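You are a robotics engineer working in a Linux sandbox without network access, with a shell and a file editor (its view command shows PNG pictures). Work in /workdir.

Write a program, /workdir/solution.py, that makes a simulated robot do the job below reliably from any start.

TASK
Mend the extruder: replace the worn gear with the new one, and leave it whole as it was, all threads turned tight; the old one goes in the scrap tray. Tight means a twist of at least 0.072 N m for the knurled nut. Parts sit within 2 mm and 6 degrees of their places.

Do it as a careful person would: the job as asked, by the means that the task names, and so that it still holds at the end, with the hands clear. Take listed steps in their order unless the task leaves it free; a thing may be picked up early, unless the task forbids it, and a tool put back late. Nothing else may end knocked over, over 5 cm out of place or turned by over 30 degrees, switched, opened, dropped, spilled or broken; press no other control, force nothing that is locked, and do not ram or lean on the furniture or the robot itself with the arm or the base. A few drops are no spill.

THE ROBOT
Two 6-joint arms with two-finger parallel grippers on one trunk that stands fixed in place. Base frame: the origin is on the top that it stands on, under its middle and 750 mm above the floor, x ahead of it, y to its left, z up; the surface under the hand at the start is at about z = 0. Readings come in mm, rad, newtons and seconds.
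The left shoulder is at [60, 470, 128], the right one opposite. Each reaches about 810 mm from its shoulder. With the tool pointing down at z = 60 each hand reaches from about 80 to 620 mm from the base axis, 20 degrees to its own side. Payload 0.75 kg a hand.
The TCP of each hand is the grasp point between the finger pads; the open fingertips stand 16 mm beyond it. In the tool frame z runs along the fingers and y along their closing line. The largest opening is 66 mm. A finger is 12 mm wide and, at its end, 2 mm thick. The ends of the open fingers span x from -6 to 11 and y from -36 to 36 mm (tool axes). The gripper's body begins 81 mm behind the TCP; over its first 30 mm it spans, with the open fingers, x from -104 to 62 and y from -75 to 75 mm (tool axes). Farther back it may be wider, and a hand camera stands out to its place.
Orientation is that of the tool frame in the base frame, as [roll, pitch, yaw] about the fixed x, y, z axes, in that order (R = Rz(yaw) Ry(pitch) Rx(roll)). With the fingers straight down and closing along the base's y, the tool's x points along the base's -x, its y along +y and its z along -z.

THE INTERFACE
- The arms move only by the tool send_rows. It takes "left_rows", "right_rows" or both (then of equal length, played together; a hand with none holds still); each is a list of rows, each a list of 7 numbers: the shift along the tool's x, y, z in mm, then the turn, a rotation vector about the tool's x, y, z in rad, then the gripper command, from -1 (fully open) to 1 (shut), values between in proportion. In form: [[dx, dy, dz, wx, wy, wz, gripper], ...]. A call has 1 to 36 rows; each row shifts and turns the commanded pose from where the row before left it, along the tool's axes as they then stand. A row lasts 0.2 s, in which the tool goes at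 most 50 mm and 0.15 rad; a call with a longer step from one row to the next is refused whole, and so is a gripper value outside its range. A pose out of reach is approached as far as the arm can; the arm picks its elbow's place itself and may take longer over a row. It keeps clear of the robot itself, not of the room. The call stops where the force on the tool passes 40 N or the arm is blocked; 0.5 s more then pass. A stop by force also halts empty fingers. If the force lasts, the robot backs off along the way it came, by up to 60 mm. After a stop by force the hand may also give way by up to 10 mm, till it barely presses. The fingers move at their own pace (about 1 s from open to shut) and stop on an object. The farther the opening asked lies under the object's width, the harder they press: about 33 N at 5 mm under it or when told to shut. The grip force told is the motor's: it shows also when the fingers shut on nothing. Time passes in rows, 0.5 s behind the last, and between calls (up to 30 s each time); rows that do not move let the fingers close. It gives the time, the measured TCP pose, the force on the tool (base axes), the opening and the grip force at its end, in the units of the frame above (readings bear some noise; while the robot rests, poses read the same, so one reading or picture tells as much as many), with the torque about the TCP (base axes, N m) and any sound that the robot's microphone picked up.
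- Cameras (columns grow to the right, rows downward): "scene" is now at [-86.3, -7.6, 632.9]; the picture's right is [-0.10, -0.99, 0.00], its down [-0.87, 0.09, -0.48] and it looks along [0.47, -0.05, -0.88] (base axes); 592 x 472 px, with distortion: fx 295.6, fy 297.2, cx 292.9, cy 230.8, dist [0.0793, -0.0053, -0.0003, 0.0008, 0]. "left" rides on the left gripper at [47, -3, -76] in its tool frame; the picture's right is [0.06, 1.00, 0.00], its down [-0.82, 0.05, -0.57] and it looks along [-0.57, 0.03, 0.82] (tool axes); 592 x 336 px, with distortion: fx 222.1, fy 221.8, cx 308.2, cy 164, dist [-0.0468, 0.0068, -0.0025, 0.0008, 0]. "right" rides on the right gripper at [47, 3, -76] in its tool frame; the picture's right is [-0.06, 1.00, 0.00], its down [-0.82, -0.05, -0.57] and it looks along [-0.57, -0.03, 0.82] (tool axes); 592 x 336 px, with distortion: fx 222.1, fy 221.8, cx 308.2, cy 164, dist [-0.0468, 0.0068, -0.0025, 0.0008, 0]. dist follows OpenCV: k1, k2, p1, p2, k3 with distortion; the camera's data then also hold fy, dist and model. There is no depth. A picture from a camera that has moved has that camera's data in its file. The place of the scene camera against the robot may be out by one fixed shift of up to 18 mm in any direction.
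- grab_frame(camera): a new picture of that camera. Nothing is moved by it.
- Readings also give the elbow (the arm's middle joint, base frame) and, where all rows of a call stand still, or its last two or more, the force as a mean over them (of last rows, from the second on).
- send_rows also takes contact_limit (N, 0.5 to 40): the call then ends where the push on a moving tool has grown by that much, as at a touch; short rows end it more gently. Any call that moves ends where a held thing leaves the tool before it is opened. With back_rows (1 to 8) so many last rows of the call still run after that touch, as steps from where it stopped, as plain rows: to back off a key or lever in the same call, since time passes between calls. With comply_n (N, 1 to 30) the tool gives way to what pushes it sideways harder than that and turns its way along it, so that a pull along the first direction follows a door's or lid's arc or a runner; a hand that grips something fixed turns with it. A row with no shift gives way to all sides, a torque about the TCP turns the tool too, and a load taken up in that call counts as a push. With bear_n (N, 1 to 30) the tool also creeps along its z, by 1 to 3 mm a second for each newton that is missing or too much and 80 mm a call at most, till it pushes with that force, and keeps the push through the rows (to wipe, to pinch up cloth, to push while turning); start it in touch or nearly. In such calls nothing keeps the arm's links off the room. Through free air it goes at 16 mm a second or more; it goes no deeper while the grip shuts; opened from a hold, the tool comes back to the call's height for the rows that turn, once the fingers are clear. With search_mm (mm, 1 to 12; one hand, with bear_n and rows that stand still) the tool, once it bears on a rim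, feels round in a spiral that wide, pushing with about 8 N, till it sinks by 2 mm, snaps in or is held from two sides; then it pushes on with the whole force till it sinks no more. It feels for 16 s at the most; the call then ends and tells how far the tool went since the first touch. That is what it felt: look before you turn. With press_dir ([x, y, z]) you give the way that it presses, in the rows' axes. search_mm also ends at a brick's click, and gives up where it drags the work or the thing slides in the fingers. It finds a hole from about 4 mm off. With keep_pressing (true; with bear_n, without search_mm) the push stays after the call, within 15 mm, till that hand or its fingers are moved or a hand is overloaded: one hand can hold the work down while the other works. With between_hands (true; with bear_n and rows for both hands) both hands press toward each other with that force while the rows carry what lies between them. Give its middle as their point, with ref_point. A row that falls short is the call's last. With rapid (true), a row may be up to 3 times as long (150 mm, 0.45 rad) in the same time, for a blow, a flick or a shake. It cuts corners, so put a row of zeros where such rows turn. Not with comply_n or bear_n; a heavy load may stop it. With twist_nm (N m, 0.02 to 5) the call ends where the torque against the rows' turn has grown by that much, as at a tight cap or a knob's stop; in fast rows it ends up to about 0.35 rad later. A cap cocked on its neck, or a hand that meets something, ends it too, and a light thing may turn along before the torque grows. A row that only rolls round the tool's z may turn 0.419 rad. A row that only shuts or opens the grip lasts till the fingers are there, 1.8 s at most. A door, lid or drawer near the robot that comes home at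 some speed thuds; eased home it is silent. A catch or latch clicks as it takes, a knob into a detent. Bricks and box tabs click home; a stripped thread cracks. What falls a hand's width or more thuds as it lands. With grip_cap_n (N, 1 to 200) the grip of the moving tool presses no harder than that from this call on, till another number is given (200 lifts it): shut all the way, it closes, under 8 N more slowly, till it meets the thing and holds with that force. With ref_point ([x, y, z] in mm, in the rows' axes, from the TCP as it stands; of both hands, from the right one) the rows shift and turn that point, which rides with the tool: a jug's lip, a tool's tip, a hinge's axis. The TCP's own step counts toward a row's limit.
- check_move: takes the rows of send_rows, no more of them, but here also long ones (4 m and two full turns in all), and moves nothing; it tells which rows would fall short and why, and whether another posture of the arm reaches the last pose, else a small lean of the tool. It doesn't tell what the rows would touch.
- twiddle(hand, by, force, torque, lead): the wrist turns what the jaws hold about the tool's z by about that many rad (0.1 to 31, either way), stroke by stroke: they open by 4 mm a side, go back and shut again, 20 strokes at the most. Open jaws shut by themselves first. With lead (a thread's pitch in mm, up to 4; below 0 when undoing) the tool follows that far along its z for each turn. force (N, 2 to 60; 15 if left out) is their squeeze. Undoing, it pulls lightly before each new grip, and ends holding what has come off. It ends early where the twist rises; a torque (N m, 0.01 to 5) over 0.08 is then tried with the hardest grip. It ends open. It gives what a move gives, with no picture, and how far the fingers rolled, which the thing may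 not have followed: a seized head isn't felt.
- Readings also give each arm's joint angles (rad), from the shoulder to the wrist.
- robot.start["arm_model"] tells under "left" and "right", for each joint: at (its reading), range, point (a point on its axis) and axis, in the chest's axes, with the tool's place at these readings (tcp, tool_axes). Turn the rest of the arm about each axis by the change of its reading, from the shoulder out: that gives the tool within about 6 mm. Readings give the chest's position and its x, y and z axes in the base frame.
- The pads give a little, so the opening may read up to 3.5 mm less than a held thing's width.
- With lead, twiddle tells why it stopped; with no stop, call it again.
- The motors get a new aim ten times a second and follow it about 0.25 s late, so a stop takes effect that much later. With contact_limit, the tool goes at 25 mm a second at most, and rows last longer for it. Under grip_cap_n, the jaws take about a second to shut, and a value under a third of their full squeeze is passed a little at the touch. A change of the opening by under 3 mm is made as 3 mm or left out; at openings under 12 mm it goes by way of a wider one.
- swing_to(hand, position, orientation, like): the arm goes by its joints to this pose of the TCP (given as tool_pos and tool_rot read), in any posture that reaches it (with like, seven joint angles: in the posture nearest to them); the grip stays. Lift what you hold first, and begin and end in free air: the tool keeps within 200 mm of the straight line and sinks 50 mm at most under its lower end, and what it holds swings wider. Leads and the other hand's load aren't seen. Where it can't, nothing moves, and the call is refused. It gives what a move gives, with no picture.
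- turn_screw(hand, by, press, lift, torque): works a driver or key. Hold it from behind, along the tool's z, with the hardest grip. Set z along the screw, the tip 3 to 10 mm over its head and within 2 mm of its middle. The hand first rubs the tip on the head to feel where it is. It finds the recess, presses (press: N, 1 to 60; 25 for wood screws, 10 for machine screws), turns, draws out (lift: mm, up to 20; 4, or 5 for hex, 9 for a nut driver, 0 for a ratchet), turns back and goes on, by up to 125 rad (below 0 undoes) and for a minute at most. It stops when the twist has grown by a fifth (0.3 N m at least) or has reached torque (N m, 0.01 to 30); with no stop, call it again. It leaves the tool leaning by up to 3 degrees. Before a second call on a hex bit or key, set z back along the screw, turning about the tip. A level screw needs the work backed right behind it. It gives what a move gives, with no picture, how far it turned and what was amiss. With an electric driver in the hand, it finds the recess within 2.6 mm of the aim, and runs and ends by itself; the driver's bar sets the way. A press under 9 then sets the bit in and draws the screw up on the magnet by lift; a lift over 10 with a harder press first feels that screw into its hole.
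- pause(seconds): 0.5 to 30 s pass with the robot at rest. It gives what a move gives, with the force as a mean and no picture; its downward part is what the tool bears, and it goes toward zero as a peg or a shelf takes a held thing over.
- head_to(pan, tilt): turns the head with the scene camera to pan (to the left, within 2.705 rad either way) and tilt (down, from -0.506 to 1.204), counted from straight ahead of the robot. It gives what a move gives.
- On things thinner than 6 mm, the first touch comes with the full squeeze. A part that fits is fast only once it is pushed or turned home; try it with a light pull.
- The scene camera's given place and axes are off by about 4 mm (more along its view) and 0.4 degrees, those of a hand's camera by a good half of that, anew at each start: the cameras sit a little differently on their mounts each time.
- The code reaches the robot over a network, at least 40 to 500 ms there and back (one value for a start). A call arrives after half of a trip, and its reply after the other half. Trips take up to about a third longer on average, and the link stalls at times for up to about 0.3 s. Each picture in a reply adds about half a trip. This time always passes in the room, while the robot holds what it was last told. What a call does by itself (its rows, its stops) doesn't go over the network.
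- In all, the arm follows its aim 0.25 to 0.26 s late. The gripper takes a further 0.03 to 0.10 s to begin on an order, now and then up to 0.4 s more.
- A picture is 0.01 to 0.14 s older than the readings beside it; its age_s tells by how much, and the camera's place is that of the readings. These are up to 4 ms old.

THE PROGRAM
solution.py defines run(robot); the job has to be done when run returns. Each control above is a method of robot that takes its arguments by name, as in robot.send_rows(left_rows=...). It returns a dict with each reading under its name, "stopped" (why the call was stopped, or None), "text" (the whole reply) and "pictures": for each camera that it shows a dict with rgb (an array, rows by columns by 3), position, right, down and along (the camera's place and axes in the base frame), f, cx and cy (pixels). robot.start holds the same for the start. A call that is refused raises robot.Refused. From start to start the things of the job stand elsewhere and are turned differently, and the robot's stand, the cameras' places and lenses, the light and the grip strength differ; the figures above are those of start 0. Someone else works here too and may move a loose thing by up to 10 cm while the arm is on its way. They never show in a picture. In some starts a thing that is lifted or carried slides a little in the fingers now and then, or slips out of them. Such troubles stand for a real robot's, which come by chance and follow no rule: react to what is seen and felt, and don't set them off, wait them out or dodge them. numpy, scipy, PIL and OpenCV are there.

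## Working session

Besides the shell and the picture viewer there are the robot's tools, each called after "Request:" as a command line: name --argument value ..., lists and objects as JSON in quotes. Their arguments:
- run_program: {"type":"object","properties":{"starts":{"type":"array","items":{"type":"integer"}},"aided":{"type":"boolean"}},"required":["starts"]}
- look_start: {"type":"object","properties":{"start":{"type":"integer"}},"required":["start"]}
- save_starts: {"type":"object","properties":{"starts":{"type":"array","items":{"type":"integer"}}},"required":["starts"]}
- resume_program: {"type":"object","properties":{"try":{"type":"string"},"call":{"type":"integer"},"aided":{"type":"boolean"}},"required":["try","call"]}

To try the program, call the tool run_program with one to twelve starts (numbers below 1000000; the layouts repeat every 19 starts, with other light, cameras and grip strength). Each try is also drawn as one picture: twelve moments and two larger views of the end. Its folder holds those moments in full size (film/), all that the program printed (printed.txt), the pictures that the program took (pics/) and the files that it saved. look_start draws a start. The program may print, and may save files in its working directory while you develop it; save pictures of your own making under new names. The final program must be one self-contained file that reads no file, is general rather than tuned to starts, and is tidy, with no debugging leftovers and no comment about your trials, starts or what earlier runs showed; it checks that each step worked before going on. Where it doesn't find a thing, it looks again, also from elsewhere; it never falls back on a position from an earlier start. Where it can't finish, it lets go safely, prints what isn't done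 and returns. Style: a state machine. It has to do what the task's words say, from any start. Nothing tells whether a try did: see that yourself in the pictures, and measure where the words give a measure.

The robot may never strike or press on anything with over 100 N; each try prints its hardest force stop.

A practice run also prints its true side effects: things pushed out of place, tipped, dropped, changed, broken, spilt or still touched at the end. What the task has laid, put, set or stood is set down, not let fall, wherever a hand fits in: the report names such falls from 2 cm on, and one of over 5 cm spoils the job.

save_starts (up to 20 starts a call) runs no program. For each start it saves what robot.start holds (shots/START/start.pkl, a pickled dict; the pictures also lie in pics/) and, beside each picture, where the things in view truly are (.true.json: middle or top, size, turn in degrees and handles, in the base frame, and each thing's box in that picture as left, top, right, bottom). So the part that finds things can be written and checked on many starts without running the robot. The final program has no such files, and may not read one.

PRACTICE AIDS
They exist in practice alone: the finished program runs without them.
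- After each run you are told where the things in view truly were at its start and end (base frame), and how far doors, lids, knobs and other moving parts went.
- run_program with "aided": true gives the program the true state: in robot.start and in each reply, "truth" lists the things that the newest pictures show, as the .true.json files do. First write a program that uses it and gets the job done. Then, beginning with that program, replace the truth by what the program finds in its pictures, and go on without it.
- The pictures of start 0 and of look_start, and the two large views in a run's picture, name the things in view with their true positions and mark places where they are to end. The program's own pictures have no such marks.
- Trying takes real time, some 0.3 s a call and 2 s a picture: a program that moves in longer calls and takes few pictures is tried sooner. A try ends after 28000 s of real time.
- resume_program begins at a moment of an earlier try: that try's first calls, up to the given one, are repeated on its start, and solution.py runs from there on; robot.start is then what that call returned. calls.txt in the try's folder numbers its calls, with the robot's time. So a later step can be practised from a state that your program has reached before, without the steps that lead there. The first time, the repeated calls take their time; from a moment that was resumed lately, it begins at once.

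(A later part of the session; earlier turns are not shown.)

```bash
cd /workdir && cat src/d_arm.py
```

```text
# ---------------------------------------------------------------- the arms

JOINTS = [0, 1, 3, 4, 5, 6]                         # the six that move, among the seven readings
STIFFNESS = np.array([47, 265, 227, 45, 80, 10.4])      # N m / rad
TRAIL = np.array([4.5, 9, 8.5, 2.5, 2.5, 5]) / 1000     # how far friction holds each joint back, 320 mm out
WRIST_RANGE = 2.95
EASY_JOINTS = np.array([[-2.9, -1.6, 0.4, -1.3, 0.5, -2.8], [2.9, 1.05, 2.8, 1.3, 2.0, 2.8]])
REACH = 560                                         # from the shoulder's axis, with the fingers down
MAST = np.array([15, 0])
PAD = np.array([0, 0, 11])                          # where the fingertips hold, in the tool frame
HARD, FIRM, SOFT = 200, 20, 12                      # caps on the grip, N
LIGHT, BLOCKED = 7, 18                              # force readings that tell a touch, and an obstacle, from friction
WIDEST = 66
ALL_ROUND = np.arange(24) * np.pi / 12
LEANS = np.radians([-30, 0, 38])                    # how the hand can lean with its fingertips on the bench
MOST_ROWS = 36
REST = 3                                            # rows after which the joints have stopped creeping
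CRUISE = 135                                        # a TCP height at which a held part clears the extruder

# A finger's outline as its hand's camera sees it, from the root over the tip; y counts from the pad.
FINGER = np.array([[17.87, 24.7, -34.5], [8.6, 0.23, 16], [-1.37, -0.1, 15.07], [-27.15, 7.1, -54.2]])
FINGER_HULL = np.array([[9.5, -1, 18], [-4, -1, 18], [-31, -1, -60], [20, -1, -55], [9.5, 3, 18], [20, 40, -55]])
BOTH_FINGERS = np.vstack([(FINGER_HULL + [0, 8, 0]) * [1, side, 1] for side in (1, -1)])

# The gripper's body is a cross of rail, bracket and camera: its corners in the tool frame.
BODY = np.array([[-104, -20, -81], [-104, 20, -81], [-30, 75, -81], [30, 75, -81], [62, 20, -65], [62, -20, -65],
                 [30, -75, -81], [-30, -75, -81]])


def hand_outline(gap):
    """Points on the edges of the fingers and all over the gripper's body, with a margin, in the tool frame."""
    rims = [(FINGER + [0, gap / 2 + 2, 0]) * [1, side, 1] for side in (1, -1)]
    rims += [BODY * [size, size, 1] + [0, 0, 3] for size in (1.05, 0.85, 0.65)]
    return np.vstack([np.linspace(a, b, 12) for rim in rims for a, b in zip(rim, np.roll(rim, -1, 0))])


def hand(p, heading):
    """The tool pointing down at p, with its camera looking along the heading."""
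    return pose(turn([0, 0, heading]) @ np.diag([-1.0, 1, -1]), p)


def leaning(p, heading, lean):
    """The tool with its fingertips at p, swung up from pointing down toward the heading."""
    T = hand([0, 0, 0], heading) @ pose(turn([0, -lean, 0]))
    return pose(T[:3, :3], p - app(T, PAD + [3.6, 0, 0]))


class Chain:
    """The kinematics of an arm."""

    def __init__(self, model, chest):
        self.zero = np.array(model['at'])[JOINTS]
        self.points = np.array(model['point'])[JOINTS] + chest
        self.axes = unit(np.array(model['axis'])[JOINTS])
        self.home = pose(turn(rotvec(np.array(model['tool_axes']).T)), np.array(model['tcp']) + chest)

    def links(self, q):
        T, points, axes = np.eye(4), [], []
        for point, axis, R in zip(self.points, self.axes, turn(self.axes * (q - self.zero)[:, None])):
            points.append(app(T, point))
            axes.append(T[:3, :3] @ axis)
            T = T @ pose(R, point - R @ point)
        return T @ self.home, np.array(points), np.array(axes)

    def tool(self, q):
        return self.links(q)[0]

    def solve(self, target, q):
        for _ in range(40):
            T, points, axes = self.links(q)
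            error = np.r_[target[:3, 3] - T[:3, 3], 200 * rotvec(target[:3, :3] @ T[:3, :3].T)]
            if np.abs(error).max() < 1e-3:
                return q
            J = np.c_[np.cross(axes, T[:3, 3] - points), 200 * axes].T
            step = np.linalg.solve(J.T @ J + np.eye(6), J.T @ error)
            q = q + step * min(1, 0.5 / np.abs(step).max())
        raise Trouble('a pose is out of reach')


class Arm:
    """An arm with its hand and camera.

    The true joint angles are the readings plus offset, which a survey finds. The joints are soft:
    each order leads the aim by the droop, by the friction and by what a wanted push takes.
    """

    def __init__(self, robot, side):
        self.robot, self.side = robot, side
        self.sign = 1 if side == 'left' else -1
        self.chain = Chain(robot.start['arm_model'][side], robot.start['chest position'])
        self.shoulder, self.hub = self.chain.points[0], np.array([170, 230 * self.sign, CRUISE + 20])
        self.posts = {'mast': (MAST, 32, np.inf), 'foot': (self.shoulder, 80, np.inf)}
        self.offset, self.droop = np.zeros(6), np.zeros(6)
        mount = turn(np.radians([-26.89, -28.51, 90.23]))
        if side == 'left':
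            mount = np.diag([1, -1, 1]) @ mount @ np.diag([-1, 1, 1])
        self.eye = pose(mount, [47, -2.8 * self.sign, -76.1])
        self.balance, self.surveyed = None, False
        self.command, self.part, self.hold, self.sounds = -1.0, None, None, ''
        self.other = None
        self.start_anew(robot.start)

    def start_anew(self, reply):
        """At the start and after any stop, an arm aims at the place where it is."""
        self.read(reply)
        self.aim, self.sent, self.push = self.q, self.q, np.zeros(3)

    def read(self, reply):
        def value(name):
            return reply[f'{self.side}_{name}']

        reading = pose(Rotation.from_euler('xyz', value('tool_rot')).as_matrix(), value('tool_pos'))
        self.q = self.chain.solve(reading, np.array(value('joint angles'))[JOINTS])
        self.gap, self.force, self.moment = value('finger_gap'), np.array(value('contact_force')), value('moment')[2]
        self.sounds += str(reply.get('heard') or '')

    def tool(self):
        return self.chain.tool(self.q + self.offset)

    def aimed(self):
        return self.chain.tool(self.aim + self.offset)

    # ---- room

    def bearing(self, p):
        return np.arctan2(p[1] - self.shoulder[1], p[0] - self.shoulder[0])

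    def unwound(self, T):
        """The tool's heading, counted on from the one at which the wrist is in the middle of its range."""
        middle = self.bearing(T[:3, 3])
        return middle + wrap(yaw_of(T) - middle)

    def reaches(self, p):
        return 170 < apart(p, self.shoulder) < REACH

    def room(self, T, snug=False):
        """How far the hand and the forearm stay from the back row and the posts, and the wrist from its stops.

        A snug pose may come close to the extruder; the caller checks that against its true shape.
        """
        def clearance(outline, post):
            return -cv2.pointPolygonTest(np.float32(outline)[:, :2].copy(), (float(post[0]), float(post[1])), True)

        corners, wrist = app(T, BODY), app(T, [0, 0, -200])
        back = min(BACK_ROW + 0.58 * max(z - 85, 0) - x for x, _, z in (*corners, wrist + [45, 0, 0]))
        posts = [clearance(corners, post) - radius for name, (post, radius, height) in self.posts.items()
                 if corners[:, 2].min() < height and not (snug and name == 'extruder')]
        forearm = clearance([T[:3, 3], wrist, self.shoulder, wrist], MAST) - 65
        stops = 300 * (WRIST_RANGE - abs(self.unwound(T) - self.bearing(T[:3, 3])))
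        return min(back, forearm, stops, *posts)

    def slack(self, T):
        """How far the joints stay from their ends and from stretching out in a leaning pose, as mm at the hand."""
        if T[2, 2] < -0.98:
            return np.inf
        bearing = self.bearing(T[:3, 3])
        waist, wrist = -self.sign * np.array([bearing, bearing - self.unwound(T)])
        try:
            q = self.chain.solve(T, np.array([waist, 0.3, 1.5, 0, 1.3, wrist]))
        except Trouble:
            return -np.inf
        return 200 * np.minimum(q - EASY_JOINTS[0], EASY_JOINTS[1] - q).min()

    def ease(self, T):
        room = self.room(T)
        return room if room < 0 else min(room, self.slack(T))

    def winding(self, T):
        return abs(self.unwound(T) - self.unwound(self.aimed()))

    def merit(self, T):
        """The best tool pose is one with ample room that takes little turning."""
        return min(self.ease(T), 35) - 2 * self.winding(T)

    def best(self, poses):
        return max(poses, key=self.merit)

    def facing(self, p):
        """The tool pointing down at p, in the best heading."""
        return self.best([hand(p, heading) for heading in ALL_ROUND])

    def lookout(self, p):
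        """A tool pose with room, high over p or as near to that as can be."""
        for point in np.linspace([*p[:2], CRUISE], self.hub, 10):
            T = self.facing(point)
            if self.reaches(point) and self.room(T) > 20 and point[0] < BACK_ROW - 40:
                break
        return T

    def sweep(self, p, longest=22):
        """The lowest heading and the length of the longest stroke at p that has room."""
        middle = self.bearing(p)
        headings = middle + np.arange(-11, 12) * np.pi / 12.5
        rooms = np.array([min(self.room(hand(p, heading)), 25) for heading in headings])
        first, steps = max(((first, steps) for steps in range(6, longest + 1) for first in range(len(headings) - steps)),
                           key=lambda s: rooms[s[0]:s[0] + s[1] + 1].min() + 1.5 * s[1] - 0.1 * abs(s[0] + s[1] / 2 - 11))
        return headings[first], headings[first + steps] - headings[first]

    # ---- moves

    def send(self, rows, order, **options):
        """Plays rows that lead to the joint order. True if a twist that was asked for has ended them."""
        rows = [[float(value) for value in row] for row in rows]
        reply = self.robot.send_rows(**{f'{self.side}_rows': rows}, **options)
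        self.read(reply)
        self.sent, self.command, stop = order, rows[-1][6], reply['stopped']
        if 'out of reach' in reply['text'] and np.abs(self.q - order).max() > 0.08:
            stop = 'it fell short'
        if stop:
            reply = self.robot.pause(seconds=1)
            self.start_anew(reply)
            self.other.start_anew(reply)
        if self.has_lost_part():
            raise Slipped(f'the {self.part.name} has slipped out')
        if stop and not ('twist_nm' in options and 'torque grew' in stop):
            raise Trouble(f'the {self.side} arm was stopped: {stop}')
        return bool(stop)

    def has_lost_part(self):
        return self.part is not None and self.gap < self.part.width - 8

    def order(self, aim, way):
        """The joint order that brings the joints to aim, each from the side that way tells."""
        T, points, axes = self.chain.links(aim + self.offset)
        trail = TRAIL * [1, apart(T[:3, 3], self.shoulder) / 320, 1, 1, 1, 1]
        torques = np.cross(axes, app(T, PAD) - points) @ self.push / 1000
        return aim - self.droop + trail * np.clip(way / 0.001, -1, 1) + torques / STIFFNESS

    def obey(self, orders):
        """Sends joint orders, with as many rows for each as its step takes."""
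        steps = [self.sent]
        for order in orders:
            step = inv(self.chain.tool(steps[-1])) @ self.chain.tool(order)
            count = int(max(np.linalg.norm(step[:3, 3]) / 45, np.linalg.norm(rotvec(step[:3, :3])) / 0.14,
                            np.abs(order - steps[-1]).max() / 0.3)) + 1
            steps += list(np.linspace(steps[-1], order, count + 1)[1:])
        for first in range(0, len(steps) - 1, MOST_ROWS):
            batch = steps[first:first + MOST_ROWS + 1]
            poses = [self.chain.tool(q) for q in batch]
            moves = [inv(a) @ b for a, b in zip(poses, poses[1:])]
            self.send([[*D[:3, 3], *rotvec(D[:3, :3]), self.command] for D in moves], batch[-1])

    def play(self, aims, rest=0):
        orders = [self.order(b, b - a) for a, b in zip([self.aim, *aims], aims)]
        self.aim = aims[-1]
        self.obey(orders + orders[-1:] * rest)

    def poses(self, start, target, pace):
        """Tool poses on the straight way, with the heading turned the way that the wrist can go."""
        a, b = self.unwound(start), self.unwound(target)
        lean = turn([0, 0, -a]) @ start[:3, :3]
        tip = rotvec(turn([0, 0, -b]) @ target[:3, :3] @ lean.T)
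        way = target[:3, 3] - start[:3, 3]
        count = int(np.ceil(max(np.linalg.norm(way) / pace, np.hypot(b - a, np.linalg.norm(tip)) / 0.12, 1)))
        return [pose(turn([0, 0, a + f * (b - a)]) @ turn(f * tip) @ lean, start[:3, 3] + f * way)
                for f in np.arange(1, count + 1) / count]

    def line(self, *targets, pace=30):
        """The joint aims that lead straight to each target in turn."""
        start, q, aims = self.aimed(), self.aim + self.offset, []
        for target in targets:
            for T in self.poses(start, target, pace):
                q = self.chain.solve(T, q)
                aims.append(q - self.offset)
            start = target
        return aims

    def route(self, target):
        """The joint aims that lead to the target over everything on the bench."""
        start = self.aimed()
        if apart(start[:3, 3], target[:3, 3]) < 15 and self.winding(target) < 0.2:
            return self.line(target)
        up, over = (hand([*T[:2, 3], max(T[2, 3], CRUISE)], yaw_of(T)) for T in (start, target))
        ways = [[up, over], [up, hand(self.hub, yaw_of(up)), hand(self.hub, yaw_of(over)), over]]

        def room(way):
            return min(10, *(self.room(T) for a, b in zip(way, way[1:]) for T in self.poses(a, b, 30)))

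        return self.line(*max(ways, key=room), target)

    def go(self, *targets, pace=30):
        self.play(self.line(*targets, pace=pace))

    def travel(self, target):
        self.play(self.route(target))

    def rise(self, z):
        T = self.aimed()
        self.go(shift(z=max(z - T[2, 3], 0)) @ T, pace=15)

    def settle(self, target, within=0.5, pace=10):
        """Brings the fingertips to within so many mm of the target, as a rule. They must be free."""
        droop = self.droop
        self.play(self.line(target, pace=pace), REST)
        for attempt in range(14):
            error = app(self.tool(), PAD) - app(target, PAD)
            if np.linalg.norm(self.force) > BLOCKED or np.abs(self.droop - droop).max() > 0.06:
                break
            self.droop = self.droop + (self.q - self.aim) * (0.4 if attempt else 0.8)
            if np.hypot(*error[:2]) < within * (1 + attempt / 10) and abs(error[2]) < 2 * within:
                return
            self.obey([self.order(self.aim, (self.aim - self.q) / 2)] * REST)
        if np.linalg.norm(error) > 2 + 2 * within or np.linalg.norm(self.force) > BLOCKED:
            self.droop = droop
            raise Trouble(f'the {self.side} hand does not get to its place')

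    def glide(self, dz, step=2.0, limit=LIGHT):
        """Goes up or down step by step. False if it meets the limit (N) on the way."""
        count = int(np.ceil(abs(dz) / step))
        for _ in range(count):
            self.go(shift(z=dz / count) @ self.aimed(), pace=1.5)
            if -np.sign(dz) * self.force[2] > limit:
                return False
        return True

    def load(self, push):
        """Changes gently to the orders that make the fingertips press with this force."""
        orders = []
        for self.push in np.linspace(self.push, push, int(np.linalg.norm(push - self.push) / 4) + 2)[1:]:
            orders.append(self.order(self.aim, np.zeros(6)))
        self.obey(orders)

    def bear(self, force):
        """Makes the fingertips press with this force from where they are."""
        self.aim = self.q
        self.load(force)
        for _ in range(4):
            if np.linalg.norm(force + self.force) > 2.5:
                self.load(self.push + 0.5 * (force + self.force))

    def relax(self):
        """Takes the strain off the hand where it is."""
        self.aim = self.q
        self.load(np.zeros(3))

    def tug(self, length, rise):
        """A short sharp pull along the fingers, which ends so far up."""
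        order, self.aim = (self.chain.solve(self.chain.tool(q) @ shift(z=-rise), q) for q in (self.sent, self.aim))
        self.send([[0, 0, -length, 0, 0, 0, 1], [0, 0, length - rise, 0, 0, 0, 1]], order, rapid=True)

    def roll(self, angle, pace=0.4, **options):
        """Turns the tool about its axis, clockwise from above."""
        count = int(np.clip(np.ceil(abs(angle) / pace), 1, MOST_ROWS))
        change = np.array([0, 0, 0, 0, 0, angle])
        order = self.chain.solve(self.chain.tool(self.sent) @ upright([0, 0, 0], angle), self.sent + change)
        self.aim = self.aim + change
        return self.send([[0, 0, 0, 0, 0, angle / count, self.command]] * count, order, **options)

    def back_off(self, gap):
        """Opens the fingers to the gap, and draws them back along their length."""
        self.relax()
        self.open(gap)
        self.go(self.aimed() @ shift(z=-15), pace=5)
        self.go(self.aimed() @ shift(z=-35), pace=15)

    # ---- fingers

    def open(self, gap):
        self.part = None
        self.send([[0, 0, 0, 0, 0, 0, np.clip(1 - 2 * gap / WIDEST, -1, 1)]], self.sent)

    def shut(self, width, force=HARD):
        self.send([[0, 0, 0, 0, 0, 0, 1]], self.sent, grip_cap_n=force)
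        if self.gap > width + 0.5:
            self.read(self.robot.pause(seconds=1))
        if not width - 4.5 < self.gap < width + 2:
            raise Trouble(f'the fingers shut to {self.gap:.1f} mm, not {width:.0f} mm')

    # ---- camera

    def look(self):
        self.read(self.robot.pause(seconds=0.5))
        view = View(self.robot.grab_frame(camera=self.side)['pictures'][self.side], self.tool() @ self.eye, self.balance)
        view.q, view.gap = self.q, self.gap
        for side in (1, -1):
            view.hide((FINGER_HULL + [0, self.gap / 2, 0]) * [1, side, 1], self.tool())
        return view

    def fit_eye(self, views):
        """Finds how the camera sits on the hand from the fingers' outlines."""
        def outline(gap):
            spans = np.linspace(0.35, 0.96, 30), np.linspace(0.25, 0.75, 8), np.linspace(0.03, 0.85, 40)
            edges = [((a + f[:, None] * (b - a) + [0, gap / 2, 0]) * [1, side, 1],
                      np.tile(unit(b - a) * [side, 1, side], (len(f), 1)))
                     for side in (1, -1) for a, b, f in zip(FINGER, FINGER[1:], spans)]
            return (np.vstack(column) for column in zip(*edges))

        def pixels(view, P, x):
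            return view.project(P, view.camera @ inv(nudged(self.eye, x, np.zeros(3))))

        x = np.zeros(6)
        for reach in (12, 10, 8, 6, 4, 3, 2, 2):
            sets, weights = [], []
            for view in views:
                P, along = outline(view.gap)
                at = pixels(view, P, x)
                normals = unit(pixels(view, P + 0.1 * along, x) - at)[:, ::-1] * [1, -1]
                seen, strength = view.edges_near(at, normals, np.tile(TINTS['dark'], (len(P), 1)), reach)
                sets.append((view, P, seen, normals))
                weights.append((strength > 0.9) * 0.45 / len(views))

            def residuals(x):
                return np.concatenate([((pixels(view, P, x) - seen) * n).sum(1) for view, P, seen, n in sets])

            x = robust_fit(residuals, x, np.concatenate(weights), np.array([0.005] * 3 + [3, 3, 2.5]), reach)
        self.eye = nudged(self.eye, x, np.zeros(3))

    def fit_offsets(self, sightings, top, yaw):
        """Finds the joints' offsets from (view, pose) pairs of one thing that stands at this yaw. Returns its pose."""
        seen = [(view.q, inv(view.camera) @ T) for view, T in sightings]

        def unknowns(x):
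            return upright(x[6:9], x[9]), nudged(self.eye, x[10:], np.zeros(3))

        def residuals(x):
            T, eye = unknowns(x)
            errors = [inv(M) @ inv(self.chain.tool(q + x[:6]) @ eye) @ T for q, M in seen]
            misfit = [np.r_[(app(D, top) - top) / [0.3, 0.3, 0.5], rotvec(D[:3, :3]) / 0.004] for D in errors]
            return np.r_[np.ravel(misfit), x[:6] / np.radians([2, 0.7, 0.7, 4, 4, 4]), x[8] / 0.2,
                         wrap(x[9] - yaw) / 0.01, x[10:13] / 0.002, x[13:] / 0.25]

        last = sightings[-1][1]
        start = np.r_[self.offset, last[:2, 3], 0, yaw_of(last), np.zeros(6)]
        result = least_squares(residuals, start, x_scale='jac', loss='soft_l1')
        if np.median(np.abs(result.fun)) > 1.5:
            raise Trouble(f'the views of the {self.side} hand do not agree')
        self.offset, self.surveyed = result.x[:6], True
        T, self.eye = unknowns(result.x)
        return T
```

```bash
cd /workdir && cat src/c_view.py; cat dev/wrap.py
```

```text
# ---------------------------------------------------------------- pictures

# The open part of the bench lies between its front edge, the row of equipment and the arms' feet.
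BENCH_FRONT, BACK_ROW, BENCH_SIDE = -60, 300, 370

# The direction in RGB along which a paint stands out; where two meet, the later one counts.
TINTS = {paint: unit(np.array(tint, float)) for paint, tint in (
    ('bore', (-1, -1, -1)), ('dark', (-1, -1, -1)), ('ring', (2, 1, -1)), ('brass', (8, 3, -10)), ('red', (2, -1, -1)))}

# How far a fit may stray from its guess: turns about x, y, z, then shifts.
FREE = np.array([0.1, 0.1, 1, 50, 50, 50])
LEVEL = np.array([0.004, 0.004, 1, 50, 50, 0.6])
STANDING = np.array([0.003, 0.003, 1, 50, 50, 2.0])


def ramp(values, low, high):
    return np.clip((values - low) / (high - low), 0, 1).astype(np.float32)


def slopes(change, tints):
    """How strong colour changes are across borders: along the tint where a border has one."""
    return np.where(tints.any(-1), (change * tints).sum(-1), np.linalg.norm(change, axis=-1))


def bench_grid(step, z=0.0):
    """Points all over the open part of the bench."""
    x, y = np.mgrid[BENCH_FRONT:BACK_ROW:step, -BENCH_SIDE:BENCH_SIDE:step]
    return np.stack([x, y, z + 0 * x], -1).astype(float)


class View:
    """A picture and the pose of its camera; balance is the gain on each colour that makes the bench grey."""

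    def __init__(self, picture, camera, balance=None):
        self.picture, self.camera = picture, camera
        self.size = np.array(picture['rgb'].shape[1::-1])
        self.hidden = np.zeros(picture['rgb'].shape[:2], np.uint8)
        self.balance = self.bench_balance() if balance is None else balance
        self.rgb = np.float32(picture['rgb'] * self.balance)
        r, g, b = self.rgb.transpose(2, 0, 1)
        light = self.rgb.max(2) / np.percentile(self.rgb.max(2), 75)
        red = ramp((r - g - np.abs(g - b)) / (r + 25), 0.2, 0.35)
        dark = ramp(light, 0.7, 0.5) * (1 - red)
        brass = ramp((g - b) / (g + 25), 0.1, 0.22) * ramp(r / (g + 1), 0.88, 0.97) * ramp(light, 0.35, 0.5) * (1 - red)
        green = ramp((g - np.maximum(r, b)) / (g + 25), 0.08, 0.16)
        grey = ramp(light, 0.9, 0.7) * (1 - red) * (1 - green)
        self.like = {'red': red, 'dark': dark, 'grey': grey, 'brass': brass, 'ring': brass, 'green': green}

    def bench_balance(self):
        colours = self.sample(self.picture['rgb'], self.project(bench_grid(10))).reshape(-1, 3)
        value = colours.max(1)
        pale = colours[(value > 70) & (colours.min(1) > 0.6 * value)]
        bench = np.median(pale, 0) if len(pale) > 50 else np.ones(3)
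        return bench[1] / bench

    def project(self, points, T=np.eye(4)):
        """Pixels of points that are given in the frame T."""
        pic, P = self.picture, app(inv(self.camera) @ T, points)
        x, y = (np.clip(P[..., k] / np.maximum(P[..., 2], 1), -2.5, 2.5) for k in (0, 1))
        k1, k2, p1, p2, k3 = pic['dist']
        r = x * x + y * y
        gain = 1 + r * (k1 + r * (k2 + r * k3))
        return np.stack([pic['f'] * (x * gain + 2 * p1 * x * y + p2 * (r + 2 * x * x)) + pic['cx'],
                         pic['fy'] * (y * gain + p1 * (r + 2 * y * y) + 2 * p2 * x * y) + pic['cy']], -1)

    def point_at(self, pixel, z):
        """The point at height z that shows at this pixel."""
        pic = self.picture
        K = np.array([[pic['f'], 0, pic['cx']], [0, pic['fy'], pic['cy']], [0, 0, 1]])
        flat = cv2.undistortPoints(np.array([[pixel]], float), K, np.array(pic['dist'], float)).ravel()
        ray = self.camera[:3, :3] @ np.r_[flat, 1]
        return self.camera[:3, 3] + ray * (z - self.camera[2, 3]) / ray[2]

    def sample(self, image, pixels, beyond=0.0):
        pixels = pixels.astype(np.float32)
        return cv2.remap(image, pixels[..., 0], pixels[..., 1], cv2.INTER_LINEAR, borderValue=(beyond,) * 3)

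    def fill(self, image, points, T, value):
        hull = cv2.convexHull(np.int32(self.project(points, T) * 8))
        cv2.fillConvexPoly(image, hull, value, cv2.LINE_8, 3)

    def hide(self, points, T):
        """Leaves out of all fits what lies behind the hull of these points."""
        self.fill(self.hidden, points, T, 1)

    def patches(self, paint, z, smallest, largest):
        """Middles of the patches of a paint at height z over the open bench, the largest first; areas in mm^2."""
        grid = bench_grid(2, z)
        seen = self.sample(self.like[paint] * (1 - self.hidden), self.project(grid))
        seen = cv2.morphologyEx(np.uint8(seen > 0.35), cv2.MORPH_CLOSE, np.ones((3, 3), np.uint8))
        count, labels, stats, _ = cv2.connectedComponentsWithStats(seen)
        areas = 4 * stats[:, cv2.CC_STAT_AREA]
        return [grid[labels == k].mean(0) * [1, 1, 0] for k in sorted(range(1, count), key=lambda k: -areas[k])
                if smallest < areas[k] < largest]

    def free_room(self):
        """Points on the bench, how far the bare bench or tray floor runs on round each, and which are on the tray."""
        grid = bench_grid(2)
        pixels = self.project(grid)
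        shade = np.log(cv2.GaussianBlur(self.sample(self.rgb, pixels), (0, 0), 1) + 20)
        rough = np.hypot(*np.gradient(shade, axis=(0, 1))).max(2)
        other = self.like['red'] + self.like['brass'] + self.hidden
        bare = (rough < 0.045) & (self.sample(other, pixels) < 0.5) & (shade.max(2) > np.median(shade.max(2)) - 0.6)
        room = 2 * cv2.distanceTransform(np.pad(np.uint8(bare), 1), cv2.DIST_L2, 5)[1:-1, 1:-1]
        return grid, room, self.sample(self.like['green'], pixels) > 0.5

    def is_on_tray(self, p, radius):
        a = np.arange(12) * np.pi / 6
        ring = p + radius * np.c_[np.cos(a), np.sin(a), 0 * a]
        return self.sample(self.like['green'] + self.like['red'], self.project(ring[None])).mean() > 0.5

    def roughness(self, T, radius, heights):
        """How finely striped the near side of a cylinder is at these heights."""
        eye = app(inv(T), self.camera[:3, 3])
        a = np.arctan2(eye[1], eye[0]) + np.linspace(-1, 1, 24)
        wall = np.array([np.c_[radius * np.cos(a), radius * np.sin(a), z + 0 * a] for z in heights])
        return np.abs(np.diff(np.log(self.sample(self.rgb, self.project(wall, T)).mean((0, 2)) + 5), 2)).mean()

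    def borders(self, solids, T):
        """The model's visible borders between two paints: points, pixels, normals, tints and weights."""
        eye = app(inv(T), self.camera[:3, 3])
        edges = [solid.edges(eye) for solid in solids]
        owner = np.concatenate([[k] * len(points) for k, (points, _) in enumerate(edges)])
        P, along = (np.vstack(column) for column in zip(*edges))
        rays, pixels = P - eye, self.project(P, T)
        distance, across = np.linalg.norm(rays, axis=1), np.cross(along, rays)
        weights = np.array([solid.weight for solid in solids])[owner]
        column, row = np.clip(pixels, 0, self.size - 1).astype(int).T
        keep = ((pixels > 4) & (pixels < self.size - 5)).all(1) & (self.hidden[row, column] == 0)
        keep &= (weights > 0) & (np.linalg.norm(across, axis=1) > 0.15 * distance)
        P, along, rays, pixels, distance, across, weights, owner = (
            a[keep] for a in (P, along, rays, pixels, distance, unit(across), weights, owner))
        paints = np.array([paint for solid in solids for paint in (solid.paint, solid.wall)] + ['ground'])
        keep, own, sides = np.ones(len(P), bool), np.zeros(len(P), bool), []
        for sign in (1, -1):
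            near, t = first_hits(solids, eye, rays + sign * 0.15 * across)
            far, _ = first_hits(solids, eye, rays + sign * across * (1.5 * distance / self.picture['f'])[:, None])
            keep &= ((t - 1) * distance > -2.5) & ((paints[near] == paints[far]) | (paints[near] == 'shade'))
            own |= near // 2 == owner
            sides.append(paints[near])
        sides = np.array(sides)
        keep &= own & (sides[0] != sides[1]) & (sides != 'any').all(0) & ~np.isin(sides, ['shade', 'ground']).all(0)
        tints = np.zeros((len(P), 3))
        for paint, tint in TINTS.items():
            tints[sides[0] == paint], tints[sides[1] == paint] = tint, -tint
        normals = unit(self.project(P + 0.1 * along, T) - pixels)[:, ::-1] * [1, -1]
        normals *= np.sign(((self.project(P + 0.1 * across, T) - pixels) * normals).sum(1))[:, None]
        return P[keep], pixels[keep], normals[keep], tints[keep], weights[keep]

    def edges_near(self, pixels, normals, tints, reach):
        """The best edge along each normal within reach px, and its strength from 0 to 1."""
        s = np.arange(-reach - 1, reach + 1.01, 0.5)
        profile = 0
        for aside in (-0.8, 0, 0.8):
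            at = (pixels + aside * normals[:, ::-1] * [-1, 1])[:, None] + s[:, None] * normals[:, None]
            at = at.astype(np.float32)
            profile += cv2.remap(self.rgb, at[..., 0], at[..., 1], cv2.INTER_CUBIC, borderMode=cv2.BORDER_REPLICATE) / 3
        slope = slopes(profile[:, 2:] - profile[:, :-2], tints[:, None])
        before, here, after, s = slope[:, :-2], slope[:, 1:-1], slope[:, 2:], s[2:-2]
        peak = (here >= after) & (here > before) & (here > 4)
        merit = peak * np.sqrt(np.clip(here, 0, 80)) * np.exp(-0.5 * (s / (0.8 * reach)) ** 2)
        best, found = (np.arange(len(pixels)), merit.argmax(1)), merit.max(1) > 0
        bend = np.minimum(before[best] - 2 * here[best] + after[best], -1e-6)
        offset = np.where(found, s[best[1]] + 0.25 * (before[best] - after[best]) / bend, 0)
        return pixels + offset[:, None] * normals, found * np.sqrt(np.clip(here[best] / 25, 0, 1))

    def fit(self, solids, guess, spread, axes=np.eye(3)):
        """The pose near guess at which the model lies on the picture's edges, and the share of it that does."""
        centre, local = np.array([0, 0, max(solid.z1 for solid in solids) - 10]), guess[:3, :3].T @ axes

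        def moved(x):
            return nudged(guess, np.r_[local @ x[:3], local @ x[3:]], centre)

        x, T = np.zeros(6), guess
        for reach in (6, 4, 3, 2, 2):
            P, pixels, normals, tints, weights = self.borders(solids, T)
            if len(P) < 12:
                return guess, 0.0
            seen, strength = self.edges_near(pixels, normals, tints, reach)

            def residuals(x):
                return ((self.project(P, moved(x)) - seen) * normals).sum(1)

            x = robust_fit(residuals, x, strength * weights, spread, reach)
            T = moved(x)
        return T, float(weights[(strength > 0) & (np.abs(residuals(x)) < 0.8)].sum() / weights.sum())

    def likeness(self, solids, T):
        """How surely a small part shows at T (1 and more is sure), and the count of its edges.

        A bright colour speaks for a part. A dull one may be a shadow's, so its edges have to be crisp.
        """
        _, pixels, normals, tints, weights = self.borders(solids, T)
        if weights.sum() < 25:
            return 0.0, 0
        seen, strength = self.edges_near(pixels, normals, tints, 2)
        is_near = np.linalg.norm(seen - pixels, axis=1) < 0.8
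        inside = np.zeros_like(self.hidden)
        self.fill(inside, solids[0].corners, T, 1)
        around = cv2.dilate(inside, np.ones((9, 9), np.uint8)) - cv2.dilate(inside, np.ones((3, 3), np.uint8))
        paint = solids[0].paint
        within, without = (cv2.mean(self.like[paint], mask & (1 - self.hidden))[0] for mask in (inside, around))
        if paint in ('red', 'brass'):
            return np.average(is_near * strength ** 2, weights=weights) + (within - without) / 2, weights.sum()
        narrow, wide = (self.steps(self.rgb, seen[None], s * normals, tints)[0] for s in (0.7, 3.5))
        is_crisp = is_near & (narrow > np.maximum(8, 0.42 * wide))
        return 0.2 + np.average(is_crisp, weights=weights) + (within - without) / 4, weights.sum()

    def steps(self, image, pixels, across, tints):
        """How strongly the colour changes from one side of each pixel to the other; 0 where that is not seen."""
        ahead, behind = (self.sample(image, pixels + sign * across, np.nan) for sign in (1, -1))
        return np.nan_to_num(slopes(ahead - behind, tints))

    def snap(self, solids, guess, radius):
        """The guess, shifted over the bench by up to radius to where its borders meet the sharpest edges."""
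        _, pixels, normals, tints, weights = self.borders(solids, guess)
        if len(pixels) < 12:
            return guess
        middle = app(guess, solids[0].corners.mean(0))
        reach = min(int(radius * self.picture['f'] / np.linalg.norm(middle - self.camera[:3, 3])) + 1, 60)
        shifts = np.mgrid[-reach:reach + 1, -reach:reach + 1].reshape(2, -1).T
        shown = np.where(self.hidden[..., None], np.float32(np.nan), self.rgb)
        steps = self.steps(shown, pixels + shifts[:, None], 0.7 * normals, tints)
        best = shifts[(np.clip(steps, 0, 50) @ weights).argmax()]
        return pose(p=self.point_at(self.project(middle) + best, middle[2]) - middle) @ guess

    def match(self, solids, guess, radius, count=1):
        """The places within radius of guess where the model's colours show best: (merit, pose) each."""
        paints = sorted({solid.paint for solid in solids} & set(self.like))
        labels = np.zeros(self.rgb.shape[:2], np.uint8)
        for solid in sorted(solids, key=lambda solid: solid.z1):
            self.fill(labels, solid.corners, guess, paints.index(solid.paint) + 1 if solid.paint in paints else 0)
        if not labels.any():
            return []
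        top = app(guess, [0, 0, max(solid.z1 for solid in solids if solid.paint in paints)])
        scale = self.picture['f'] / np.linalg.norm(top - self.camera[:3, 3])
        reach, rim = int(radius * scale) + 2, np.ones((2 * int(4 * scale) + 3,) * 2, np.uint8)
        x, y, w, h = cv2.boundingRect(cv2.dilate(labels, rim))
        merit, total = np.zeros((2 * reach + 1,) * 2, np.float32), 0
        for k, paint in enumerate(paints):
            inside = np.uint8(labels[y:y + h, x:x + w] == k + 1)
            around = cv2.dilate(inside, rim) - inside
            if inside.any() and around.any():
                stencil = np.float32(inside / inside.sum() - around / around.sum())
                seen = np.pad(self.like[paint] * (1 - self.hidden), reach)[y:y + h + 2 * reach, x:x + w + 2 * reach]
                weight = np.sqrt(inside.sum()) * (0.5 if paint == 'dark' else 1)
                merit += weight * cv2.matchTemplate(seen, stencil, cv2.TM_CCORR)
                total += weight
        places = []
        for _ in range(count):
            _, best, _, at = cv2.minMaxLoc(merit / max(total, 1))
            there = self.point_at(self.project(top) + at - reach, top[2])
            places.append((best, pose(p=there - top) @ guess))
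            cv2.circle(merit, at, len(rim), 0, -1)
        return places

    def find(self, solids, guesses, radius, spread, tries=4):
        """The best fit of the model within radius of any of the guesses: pose and share."""
        count = -(-tries // len(guesses)) if radius > 25 else 1
        places = sorted((place for guess in guesses for place in self.match(solids, guess, radius, count)),
                        key=lambda place: -place[0])
        best = guesses[0], 0.0
        for merit, T in places[:tries]:
            if merit > 0.2:
                for _, closer in self.match(solids, T, 8):
                    best = max(best, self.fit(solids, closer, spread), key=lambda fit: fit[1])
        return best


def surest(views, solids, guesses, least):
    """Fits a small part near each guess (pose, radius). The pose that the views bear out best, or None."""
    best, most = None, 0
    for guess, radius in guesses:
        fits = [view.fit(solids, view.snap(solids, guess, radius), STANDING)[0] for view in views]
        likeness, edges = np.array([view.likeness(solids, T) for view, T in zip(views, fits)]).T
        middles, surplus = [app(T, solids[0].corners.mean(0)) for T in fits], np.maximum(likeness - 0.6, 0)
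        first = (surplus * edges).argmax()
        surplus *= [apart(middle, middles[first]) < 5 for middle in middles]
        if 0.6 + surplus.mean() > least and surplus @ edges > most:
            best, most = fits[first], surplus @ edges
    return best

"""Dev harness: logs what job.py does, checkpoints its state before each state, and can resume."""
import sys,pickle,os,time,traceback,builtins;sys.path.insert(0,'/workdir/dev')
import job
from job import *
np.set_printoptions(precision=2,suppress=True,linewidth=220)
class Counting:
    def __init__(s,robot,n=0):s._r=robot;s.n=n;s.t=robot.start['time'];s.start=robot.start;s.Refused=robot.Refused;s.truth=None;s.last=None
    def __getattr__(s,k):
        f=getattr(s._r,k)
        def g(**kw):
            s.n+=1;r=f(**kw);s.t=r.get('time',s.t)
            if r.get('truth'):s.truth=r['truth']
            if 'time' in r:s.last=r
            CALLS.append((s.n,k,kw,{a:b for a,b in r.items() if a!='pictures'}))
            if r.get('stopped'):say('STOPPED',r['stopped'])
            if r.get('heard'):say('HEARD',r['heard'])
            return r
        return g
LAST=[None];R=None;LOG=[];CALLS=[];OUT=open('say.txt','w',buffering=1)
def say(*a):builtins.print(f'[{R.n} {R.t:.0f}s]',*a,file=OUT)
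def hook(cls,name,after):
    f=getattr(cls,name)
    def g(s,*a,**k):
        n=R.n;r=f(s,*a,**k);after(s,a,k,r,R.n-n);return r
    g.__name__=name;setattr(cls,name,g)
def deg(T):return np.degrees(rotvec(T[:3,:3]))
def install():
    def onfit(v,a,k,r,n):
        if not hasattr(v,'id'):v.id=len(LOG);LOG.append(dict(picture=v.picture,camera=v.camera,balance=v.balance,hidden=v.hidden,n=R.n,fits=[],truth=R.truth,q=getattr(v,'q',None),gap=getattr(v,'gap',None)))
        LOG[v.id]['fits'].append((a[0],a[1],a[2],r[0],r[1]))
    hook(View,'fit',onfit)
    def onfind(v,a,k,r,n):
        if a[2] in (8,12):return
        if len(a[0])<5 and a[3] is not FREE:say(' like',np.round(v.likeness(a[0],r[0]),2))
        c=[0,0,max(s.z1 for s in a[0])-10];say(' find v%s'%getattr(v,'id','-'),round(r[1],2),'at',r[0][:3,3],round(np.degrees(yaw_of(r[0])),1),'moved',app(r[0],c)-app(a[1][0],c))
    hook(View,'find',onfind)
    hook(Arm,'settle',lambda s,a,k,r,n:say(' settle',n,app(s.tool(),[0,0,14])-app(a[0],[0,0,14]),np.degrees(rotvec(s.tool()[:3,:3]@a[0][:3,:3].T))))
    hook(Arm,'glide',lambda s,a,k,r,n:say(' glide',round(a[0],1),r,'lag',(s.tool()-s.aimed())[:3,3],'z',round(s.tool()[2,3],1),'Fz',[c[3][s.side+'_contact_force'][2] for c in CALLS[len(CALLS)-n:]]))
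    if not os.environ.get('QUIET'):hook(Arm,'roll',lambda s,a,k,r,n:say(' roll',round(a[0],2),'lag',(s.tool()-s.aimed())[:3,3],'J6',round(1000*(s.sent-s.q)[5],1),'M',s.moment,'F',s.force,'gap',s.gap,R.last[s.side+'_finger_force']))
    hook(Arm,'bear',lambda s,a,k,r,n:say(' bear',a[0],n,'moved',(s.tool()-s.aimed())[:3,3],'F',s.force))
    hook(Arm,'load',lambda s,a,k,r,n:say('  load',a[0],'at',s.tool()[:3,3],'F',s.force))
    hook(Job,'plan_hold',lambda s,a,k,r,n:say(' plan',np.degrees(r[0]),r[1],np.degrees(r[2:])))
    job.print=say
    hook(Job,'lift_seen',lambda s,a,k,r,n:say(' lift',a[0].name,r,[(round(f[4],2),(inv(s.frame)@f[3])[:3,3]-a[0].seat) for f in [max((f for f in LOG[-1]['fits'] if f[2] is SEAT_SPREAD),key=lambda f:f[4])]]))
    hook(Job,'recognise',lambda s,a,k,r,n:say(' recognise',['v%s'%getattr(v,'id','-') for v in a[0]],a[1].name,None if r is None else (app(r,a[1].middle),r[:3,2],[round(v.likeness(a[1].shape(),v.fit(a[1].shape(),r,STANDING)[0])[0],2) for v in a[0]])))
    hook(Job,'spot',lambda s,a,k,r,n:say(' spot v%d'%(len(LOG)-1),n,a[1].name,app(a[1].pose,a[1].middle),a[1].pose[:3,2],round(LAST[0].likeness(a[1].shape(),a[1].pose)[0],2)))
    hook(Arm,'look',lambda s,a,k,r,n:LAST.__setitem__(0,r))
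    hook(Job,'glance',lambda s,a,k,r,n:say(' glance v%d'%(len(LOG)-1),r is not None,round(max(f[4] for f in LOG[-1]['fits'] if len(f[0])>8),2),s.frame[:3,3],round(np.degrees(yaw_of(s.frame)),1)))
    hook(Arm,'shut',lambda s,a,k,r,n:say(' shut',s.gap))
    hook(Arm,'fit_offsets',lambda s,a,k,r,n:say(' offsets',np.degrees(s.offset),'eye',s.eye[:3,3],'T',r[:3,3],round(np.degrees(yaw_of(r)),1)))
    hook(Job,'measure_hold',lambda s,a,k,r,n:say(' hold v%d'%a[1].id,round(max(f[4] for f in LOG[a[1].id]['fits']),2),a[0].hold[:3,3],deg(hand([0,0,0],0)@a[0].hold)))
    hook(Job,'choose_grip',lambda s,a,k,r,n:say(' grip',r[0][:3,3],'z',r[0][:3,2],r[1:],'ease',round(a[0].ease(r[0])),'righting',np.round(a[1].righting(inv(r[0])@a[1].pose),2),tr(*[n for n in('knurled nut','extruder cover','worn gear','new gear') if a[1].name in n])))
    hook(Job,'put_down',lambda s,a,k,r,n:say(' put',a[0].tool()[:3,3],a[0].tool()[:3,2],tr('knurled nut','extruder cover','worn gear','new gear')))
def dump(j,name):
    r=j.robot;m=j.mishaps;j.mishaps=j.robot=j.right.robot=j.left.robot=None;pickle.dump(j,open(name,'wb'));j.robot=j.right.robot=j.left.robot=r;j.mishaps=m
def tr(*names):
    return [(t['name'],t['centre'],t['yaw'],t['tilt']) for t in R.truth or [] if 'centre' in t and t['name'] in (names or('extruder','knurled nut','extruder cover','worn gear','new gear'))]
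def start(robot,ckpt=None):
    global R
    R=Counting(robot,int(ckpt.split('ck_')[1].split('_')[0]) if ckpt else 0);install()
    if not ckpt:return Job(R)
    j=pickle.load(open('/workdir/runs/'+ckpt,'rb'));j.robot=j.right.robot=j.left.robot=R;j.right.push=j.right.push+np.zeros(3);j.left.push=j.left.push+np.zeros(3)
    fresh=Job(R);j.mishaps=fresh.mishaps;j.arms=j.right,j.left;j.right.other,j.left.other=j.left,j.right
    for p,f in zip(j.parts,fresh.parts):p.grip=f.grip
    for a,b in [(j,fresh),(j.right,fresh.right),(j.left,fresh.left),*zip(j.parts,fresh.parts)]:
        for k,v in vars(b).items():
            if not hasattr(a,k):setattr(a,k,v)
    return j
STATES=[]
def main(robot,ckpt=None,first='stand_clear',then=None,stop=None,faults=(),limit=2300):
    j=start(robot,ckpt);inject(j,faults)
    try:
        state=getattr(j,first) if first else None
        while state:
            dump(j,f'ck_{R.n}_{state.__name__}.pkl');say('STATE',state.__name__,tr())
            if state.__name__==stop or R.t>limit or j.troubles['search']>1:say('Not done: cut');break
            state=j.step(state) if hasattr(j,'step') else state()
        dump(j,f'ck_{R.n}_end.pkl')
        if then:then(j)
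    except Exception:
        say(traceback.format_exc());dump(j,f'ck_{R.n}_crash.pkl')
    finally:
        pickle.dump(LOG,open('log.pkl','wb'));pickle.dump(CALLS,open('calls.pkl','wb'))

# ---- fault injection: ('drop', part index, k-th travel with it, fraction, lean deg) / ('fool', state, visit, what, dx, dy, dyaw)
def inject(j,faults):
    count=Counter();travel=Arm.travel;step=Job.step
    def t(s,target):
        if s.part is None:return travel(s,target)
        k=j.parts.index(s.part);count[k]+=1
        for f in faults:
            if f[:3]==('drop',k,count[k]):
                aims=s.route(target);n=int(round(f[3]*len(aims)))
                if n:s.play(aims[:n])
                T=s.aimed()
                if f[4]:
                    s.go(hand(T[:3,3],s.bearing(T[:3,3])+1.5));T=s.aimed();s.go(T@pose(turn([0,-np.radians(f[4]),0])))
                p=s.part;s.open(p.width+14);say('INJECTED drop',p.name,s.tool()[:3,3]);s.go(T);s.read(R.pause(seconds=1));say('  lies',tr(*[n for n in('knurled nut','extruder cover','worn gear','new gear') if p.name in n]));s.part=p
                s.send([[0,0,0,0,0,0,1]],s.sent)
        return travel(s,target)
    def st(s,state):
        for f in faults:
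            if f[:3]==('fool',state.__name__,s.visits[state.__name__]+1):
                say('INJECTED',f);D=lambda T:shift(f[4],f[5])@T@upright([0,0,0],np.radians(f[6]))
                if f[3]=='frame':s.set_frame(D(s.frame))
                elif f[3]=='scrap':s.scrap=D(s.scrap)
                else:s.parts[f[3]].pose=D(s.parts[f[3]].pose)
        return step(s,state)
    Arm.travel=t;Job.step=st
def number():return int(os.getcwd().split('start')[-1].split('_')[0])
```

```bash
cd /workdir && cat tmp/t.py; python3 tmp/t.py 041_start60 585 640 | cut -c1-330
```

```text
import sys,re
L=open(f'/workdir/runs/{sys.argv[1]}/say.txt').read().split('\n')
a=int(sys.argv[2]);b=int(sys.argv[3]) if len(sys.argv)>3 else 1e9
for l in L:
    m=re.match(r'\[(\d+) ',l)
    if m and a<=int(m[1])<=b and 'Traceback' not in l:print(re.sub(r' +',' ',l)[:170])
[587 844s] hold v64 0.81 [ 2.9 0.09 23.25] [-0. -1.51 -0. ]
[588 846s] settle 1 [ 0.99 0.74 -1.23] [ 0.69 -0.19 0.3 ]
[590 848s] glide -24 False lag [ 0.51 0.16 -0.82] z 28.3 Fz [6.6, 7.6]
[591 849s] load [0. 0. 0.] at [208.88 21.84 28.55] F [ 1.4 -2.6 -0.4]
[592 850s] load [0. 0. 0.] at [209.05 21.64 28.53] F [-0.5 -1.4 -0.7]
[595 854s] put [207.77 21.92 79.58] [ 0.03 -0.01 -1. ] [('extruder cover', [135.0, -256.0, 5.0], -59.0, 0), ('new gear', [229.0, 25.0, 13.0], 150.0, 0), ('knurled nut', [
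[603 873s] spot v66 6 new gear [227.35 24.03 11.88] [ 0. -0. 1.] 1.17
[603 873s] grip [218.85 19.53 21.34] z [ 0.44 0.23 -0.87] (18, 36) ease 50 righting [-0.52 -0. ] [('new gear', [229.0, 25.0, 13.0], 150.0, 0)]
[605 879s] settle 1 [-0.14 -0.66 -0.18] [-0.13 0.06 0.03]
[606 881s] settle 1 [ 0.39 -0.2 1.18] [-0.26 0.08 0.44]
[607 883s] shut 16.8
[608 884s] Trouble in fit_gear: the new gear is not upright in the fingers
[608 884s] STATE recover [('extruder', [246.0, -208.0, 46.0], -98.0, 0), ('extruder cover', [135.0, -256.0, 5.0], -59.0, 0), ('new gear', [230.0, 25.0, 37.0], 150.0, 1), 
[609 885s] load [0. 0. 0.] at [221.27 19.67 46.62] F [ 0.4 2.6 -1.2]
[610 887s] STOPPED stopped in row 5 (right hand): the held thing left the tool; the commanded pose is now the measured one
[611 889s] Trouble in recover: the new gear has slipped out
[611 889s] STATE recover [('extruder', [246.0, -208.0, 46.0], -98.0, 0), ('extruder cover', [135.0, -256.0, 5.0], -59.0, 0), ('new gear', [316.0, -53.0, 9.0], -46.0, 90),
[612 890s] load [0. 0. 0.] at [221.7 19.62 118.24] F [0.8 5.1 0.8]
[616 895s] load [0. 0. 0.] at [188.2 341.56 199.71] F [-1. 0.5 -0.7]
[620 900s] glance v67 True 0.94 [ 244.03 -208.29 0.79] -97.5
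[620 900s] STATE search [('extruder', [246.0, -208.0, 46.0], -98.0, 0), ('extruder cover', [135.0, -256.0, 5.0], -59.0, 0), ('new gear', [316.0, -53.0, 9.0], -46.0, 90), 
[624 906s] recognise ['v68'] new gear None
[630 917s] recognise ['v69'] new gear (array([289.49, 295.67, 9.05]), array([-0., 1., -0.]), [np.float64(1.03)])
[639 934s] recognise ['v70', 'v71', 'v72'] new gear None
```

```bash
cd /workdir && python3 tmp/t.py 041_start61 490 570 | cut -c1-330
```

```text
[490 654s] glide -12.0 False lag [0.07 1.13 2.59] z 90.2 Fz [2.2, 2.0, 1.8, 9.8]
[491 656s] load [ 0 0 -10] at [ 39.12 -223.85 90.2 ] F [-0.2 0.5 6.2]
[492 656s] load [ 0 0 -13] at [ 39.12 -223.85 90.1 ] F [-0.8 0.9 9.3]
[493 657s] load [ 0 0 -16] at [ 39.14 -223.86 90.09] F [-2.1 1.2 11.1]
[494 658s] load [ 0 0 -19] at [ 39.12 -223.95 90.1 ] F [-0.7 1.9 12.3]
[495 659s] load [ 0 0 -22] at [ 38.93 -224.06 90. ] F [-1. 0.6 14.6]
[496 659s] load [ 0 0 -25] at [ 39.03 -224.06 90. ] F [-1.4 1.5 20.1]
[497 660s] load [ 0 0 -28] at [ 39.03 -224.06 89.9 ] F [-2.5 2. 18.7]
[498 661s] HEARD snap
[498 661s] load [ 0 0 -31] at [ 38.84 -224.15 89.1 ] F [-1.9 3.1 23.2]
[499 663s] load [0. 0. 0.] at [ 39.43 -224.05 89.5 ] F [-0.7 2. 0.6]
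[502 666s] STATE fit_cover [('extruder', [44.0, -231.0, 46.0], -158.0, 0), ('extruder cover', [187.0, -166.0, 5.0], -134.0, 0), ('new gear', [44.0, -231.0, 63.0], -97.0, 
[509 678s] Trouble in fit_cover: the cover is not where it was
[509 678s] STATE recover [('extruder', [44.0, -231.0, 46.0], -158.0, 0), ('extruder cover', [243.0, -209.0, 5.0], -135.0, 0), ('new gear', [44.0, -231.0, 63.0], -97.0, 0)
[510 679s] load [0. 0. 0.] at [ 181.97 -161.47 56.14] F [-1.2 -0.7 -1.9]
[514 683s] load [0. 0. 0.] at [183.2 335.66 202.84] F [ 1.5 -0.9 -0.2]
[518 687s] glance v60 True 0.68 [ 37.22 -228.51 0.56] -157.0
[518 687s] STATE search [('extruder', [44.0, -231.0, 46.0], -158.0, 0), ('extruder cover', [243.0, -209.0, 5.0], -135.0, 0), ('new gear', [44.0, -231.0, 63.0], -97.0, 0),
[522 692s] recognise ['v61'] cover (array([ 237.43, -205.21, 0.2 ]), array([ 0., -0., 1.]), [np.float64(1.11)])
[525 699s] recognise ['v62'] cover (array([ 236.08, -205.1 , 1.54]), array([-0., 0., 1.]), [np.float64(0.98)])
[525 699s] STATE fit_cover [('extruder', [44.0, -231.0, 46.0], -158.0, 0), ('extruder cover', [243.0, -209.0, 5.0], -135.0, 0), ('new gear', [44.0, -231.0, 63.0], -97.0, 
[529 702s] spot v63 3 cover [ 235.92 -205.14 1.77] [-0. 0. 1.] 0.99
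[529 702s] grip [ 229.08 -198.39 11.23] z [ 0.36 -0.35 -0.87] (42, 60) ease 35 righting [-0.52 0. ] [('extruder cover', [243.0, -209.0, 5.0], -135.0, 0)]
[533 715s] settle 2 [ 0.43 -0.38 0.23] [ 0.1 -0.08 -0.43]
[535 718s] Trouble in fit_cover: the right hand does not get to its place
[535 718s] STATE recover [('extruder', [44.0, -231.0, 46.0], -158.0, 0), ('extruder cover', [243.0, -209.0, 5.0], -135.0, 0), ('new gear', [44.0, -231.0, 63.0], -97.0, 0)
[536 719s] load [0. 0. 0.] at [ 228.59 -196.97 14.52] F [-0.8 -0.7 0.4]
[540 723s] load [0. 0. 0.] at [181.59 333.07 206.56] F [ 1.9 -1.4 1.3]
[544 728s] glance v64 True 0.81 [ 37.13 -228.27 0.92] -156.9
[544 728s] STATE search [('extruder', [44.0, -231.0, 46.0], -158.0, 0), ('extruder cover', [243.0, -209.0, 5.0], -135.0, 0), ('new gear', [44.0, -231.0, 63.0], -97.0, 0),
[548 733s] recognise ['v65'] cover (array([ 235.76, -204.31, 1.74]), array([-0., -0., 1.]), [np.float64(1.2)])
[557 754s] recognise ['v66', 'v67', 'v68'] cover (array([ 235.37, -204.2 , 2.15]), array([0., 0., 1.]), [np.float64(1.3), np.float64(1.07), np.float64(0.98)])
[557 754s] STATE fit_cover [('extruder', [44.0, -231.0, 46.0], -158.0, 0), ('extruder cover', [243.0, -209.0, 5.0], -135.0, 0), ('new gear', [44.0, -231.0, 63.0], -97.0, 
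[561 759s] spot v69 3 cover [ 236.18 -205.36 1.32] [0. 0. 1.] 0.98
[561 759s] grip [ 229.33 -198.61 10.78] z [ 0.36 -0.35 -0.87] (42, 60) ease 35 righting [-0.52 0. ] [('extruder cover', [243.0, -209.0, 5.0], -135.0, 0)]
[564 770s] settle 1 [ 0.6 0.61 -1.22] [ 0.03 -0.02 -0.27]
[566 773s] Trouble in fit_cover: the right hand does not get to its place
[566 773s] STATE recover [('extruder', [44.0, -231.0, 46.0], -158.0, 0), ('extruder cover', [243.0, -209.0, 5.0], -135.0, 0), ('new gear', [44.0, -231.0, 63.0], -97.0, 0)
[567 774s] load [0. 0. 0.] at [ 228.13 -196.8 14.43] F [-1.4 -1.5 0.6]
```

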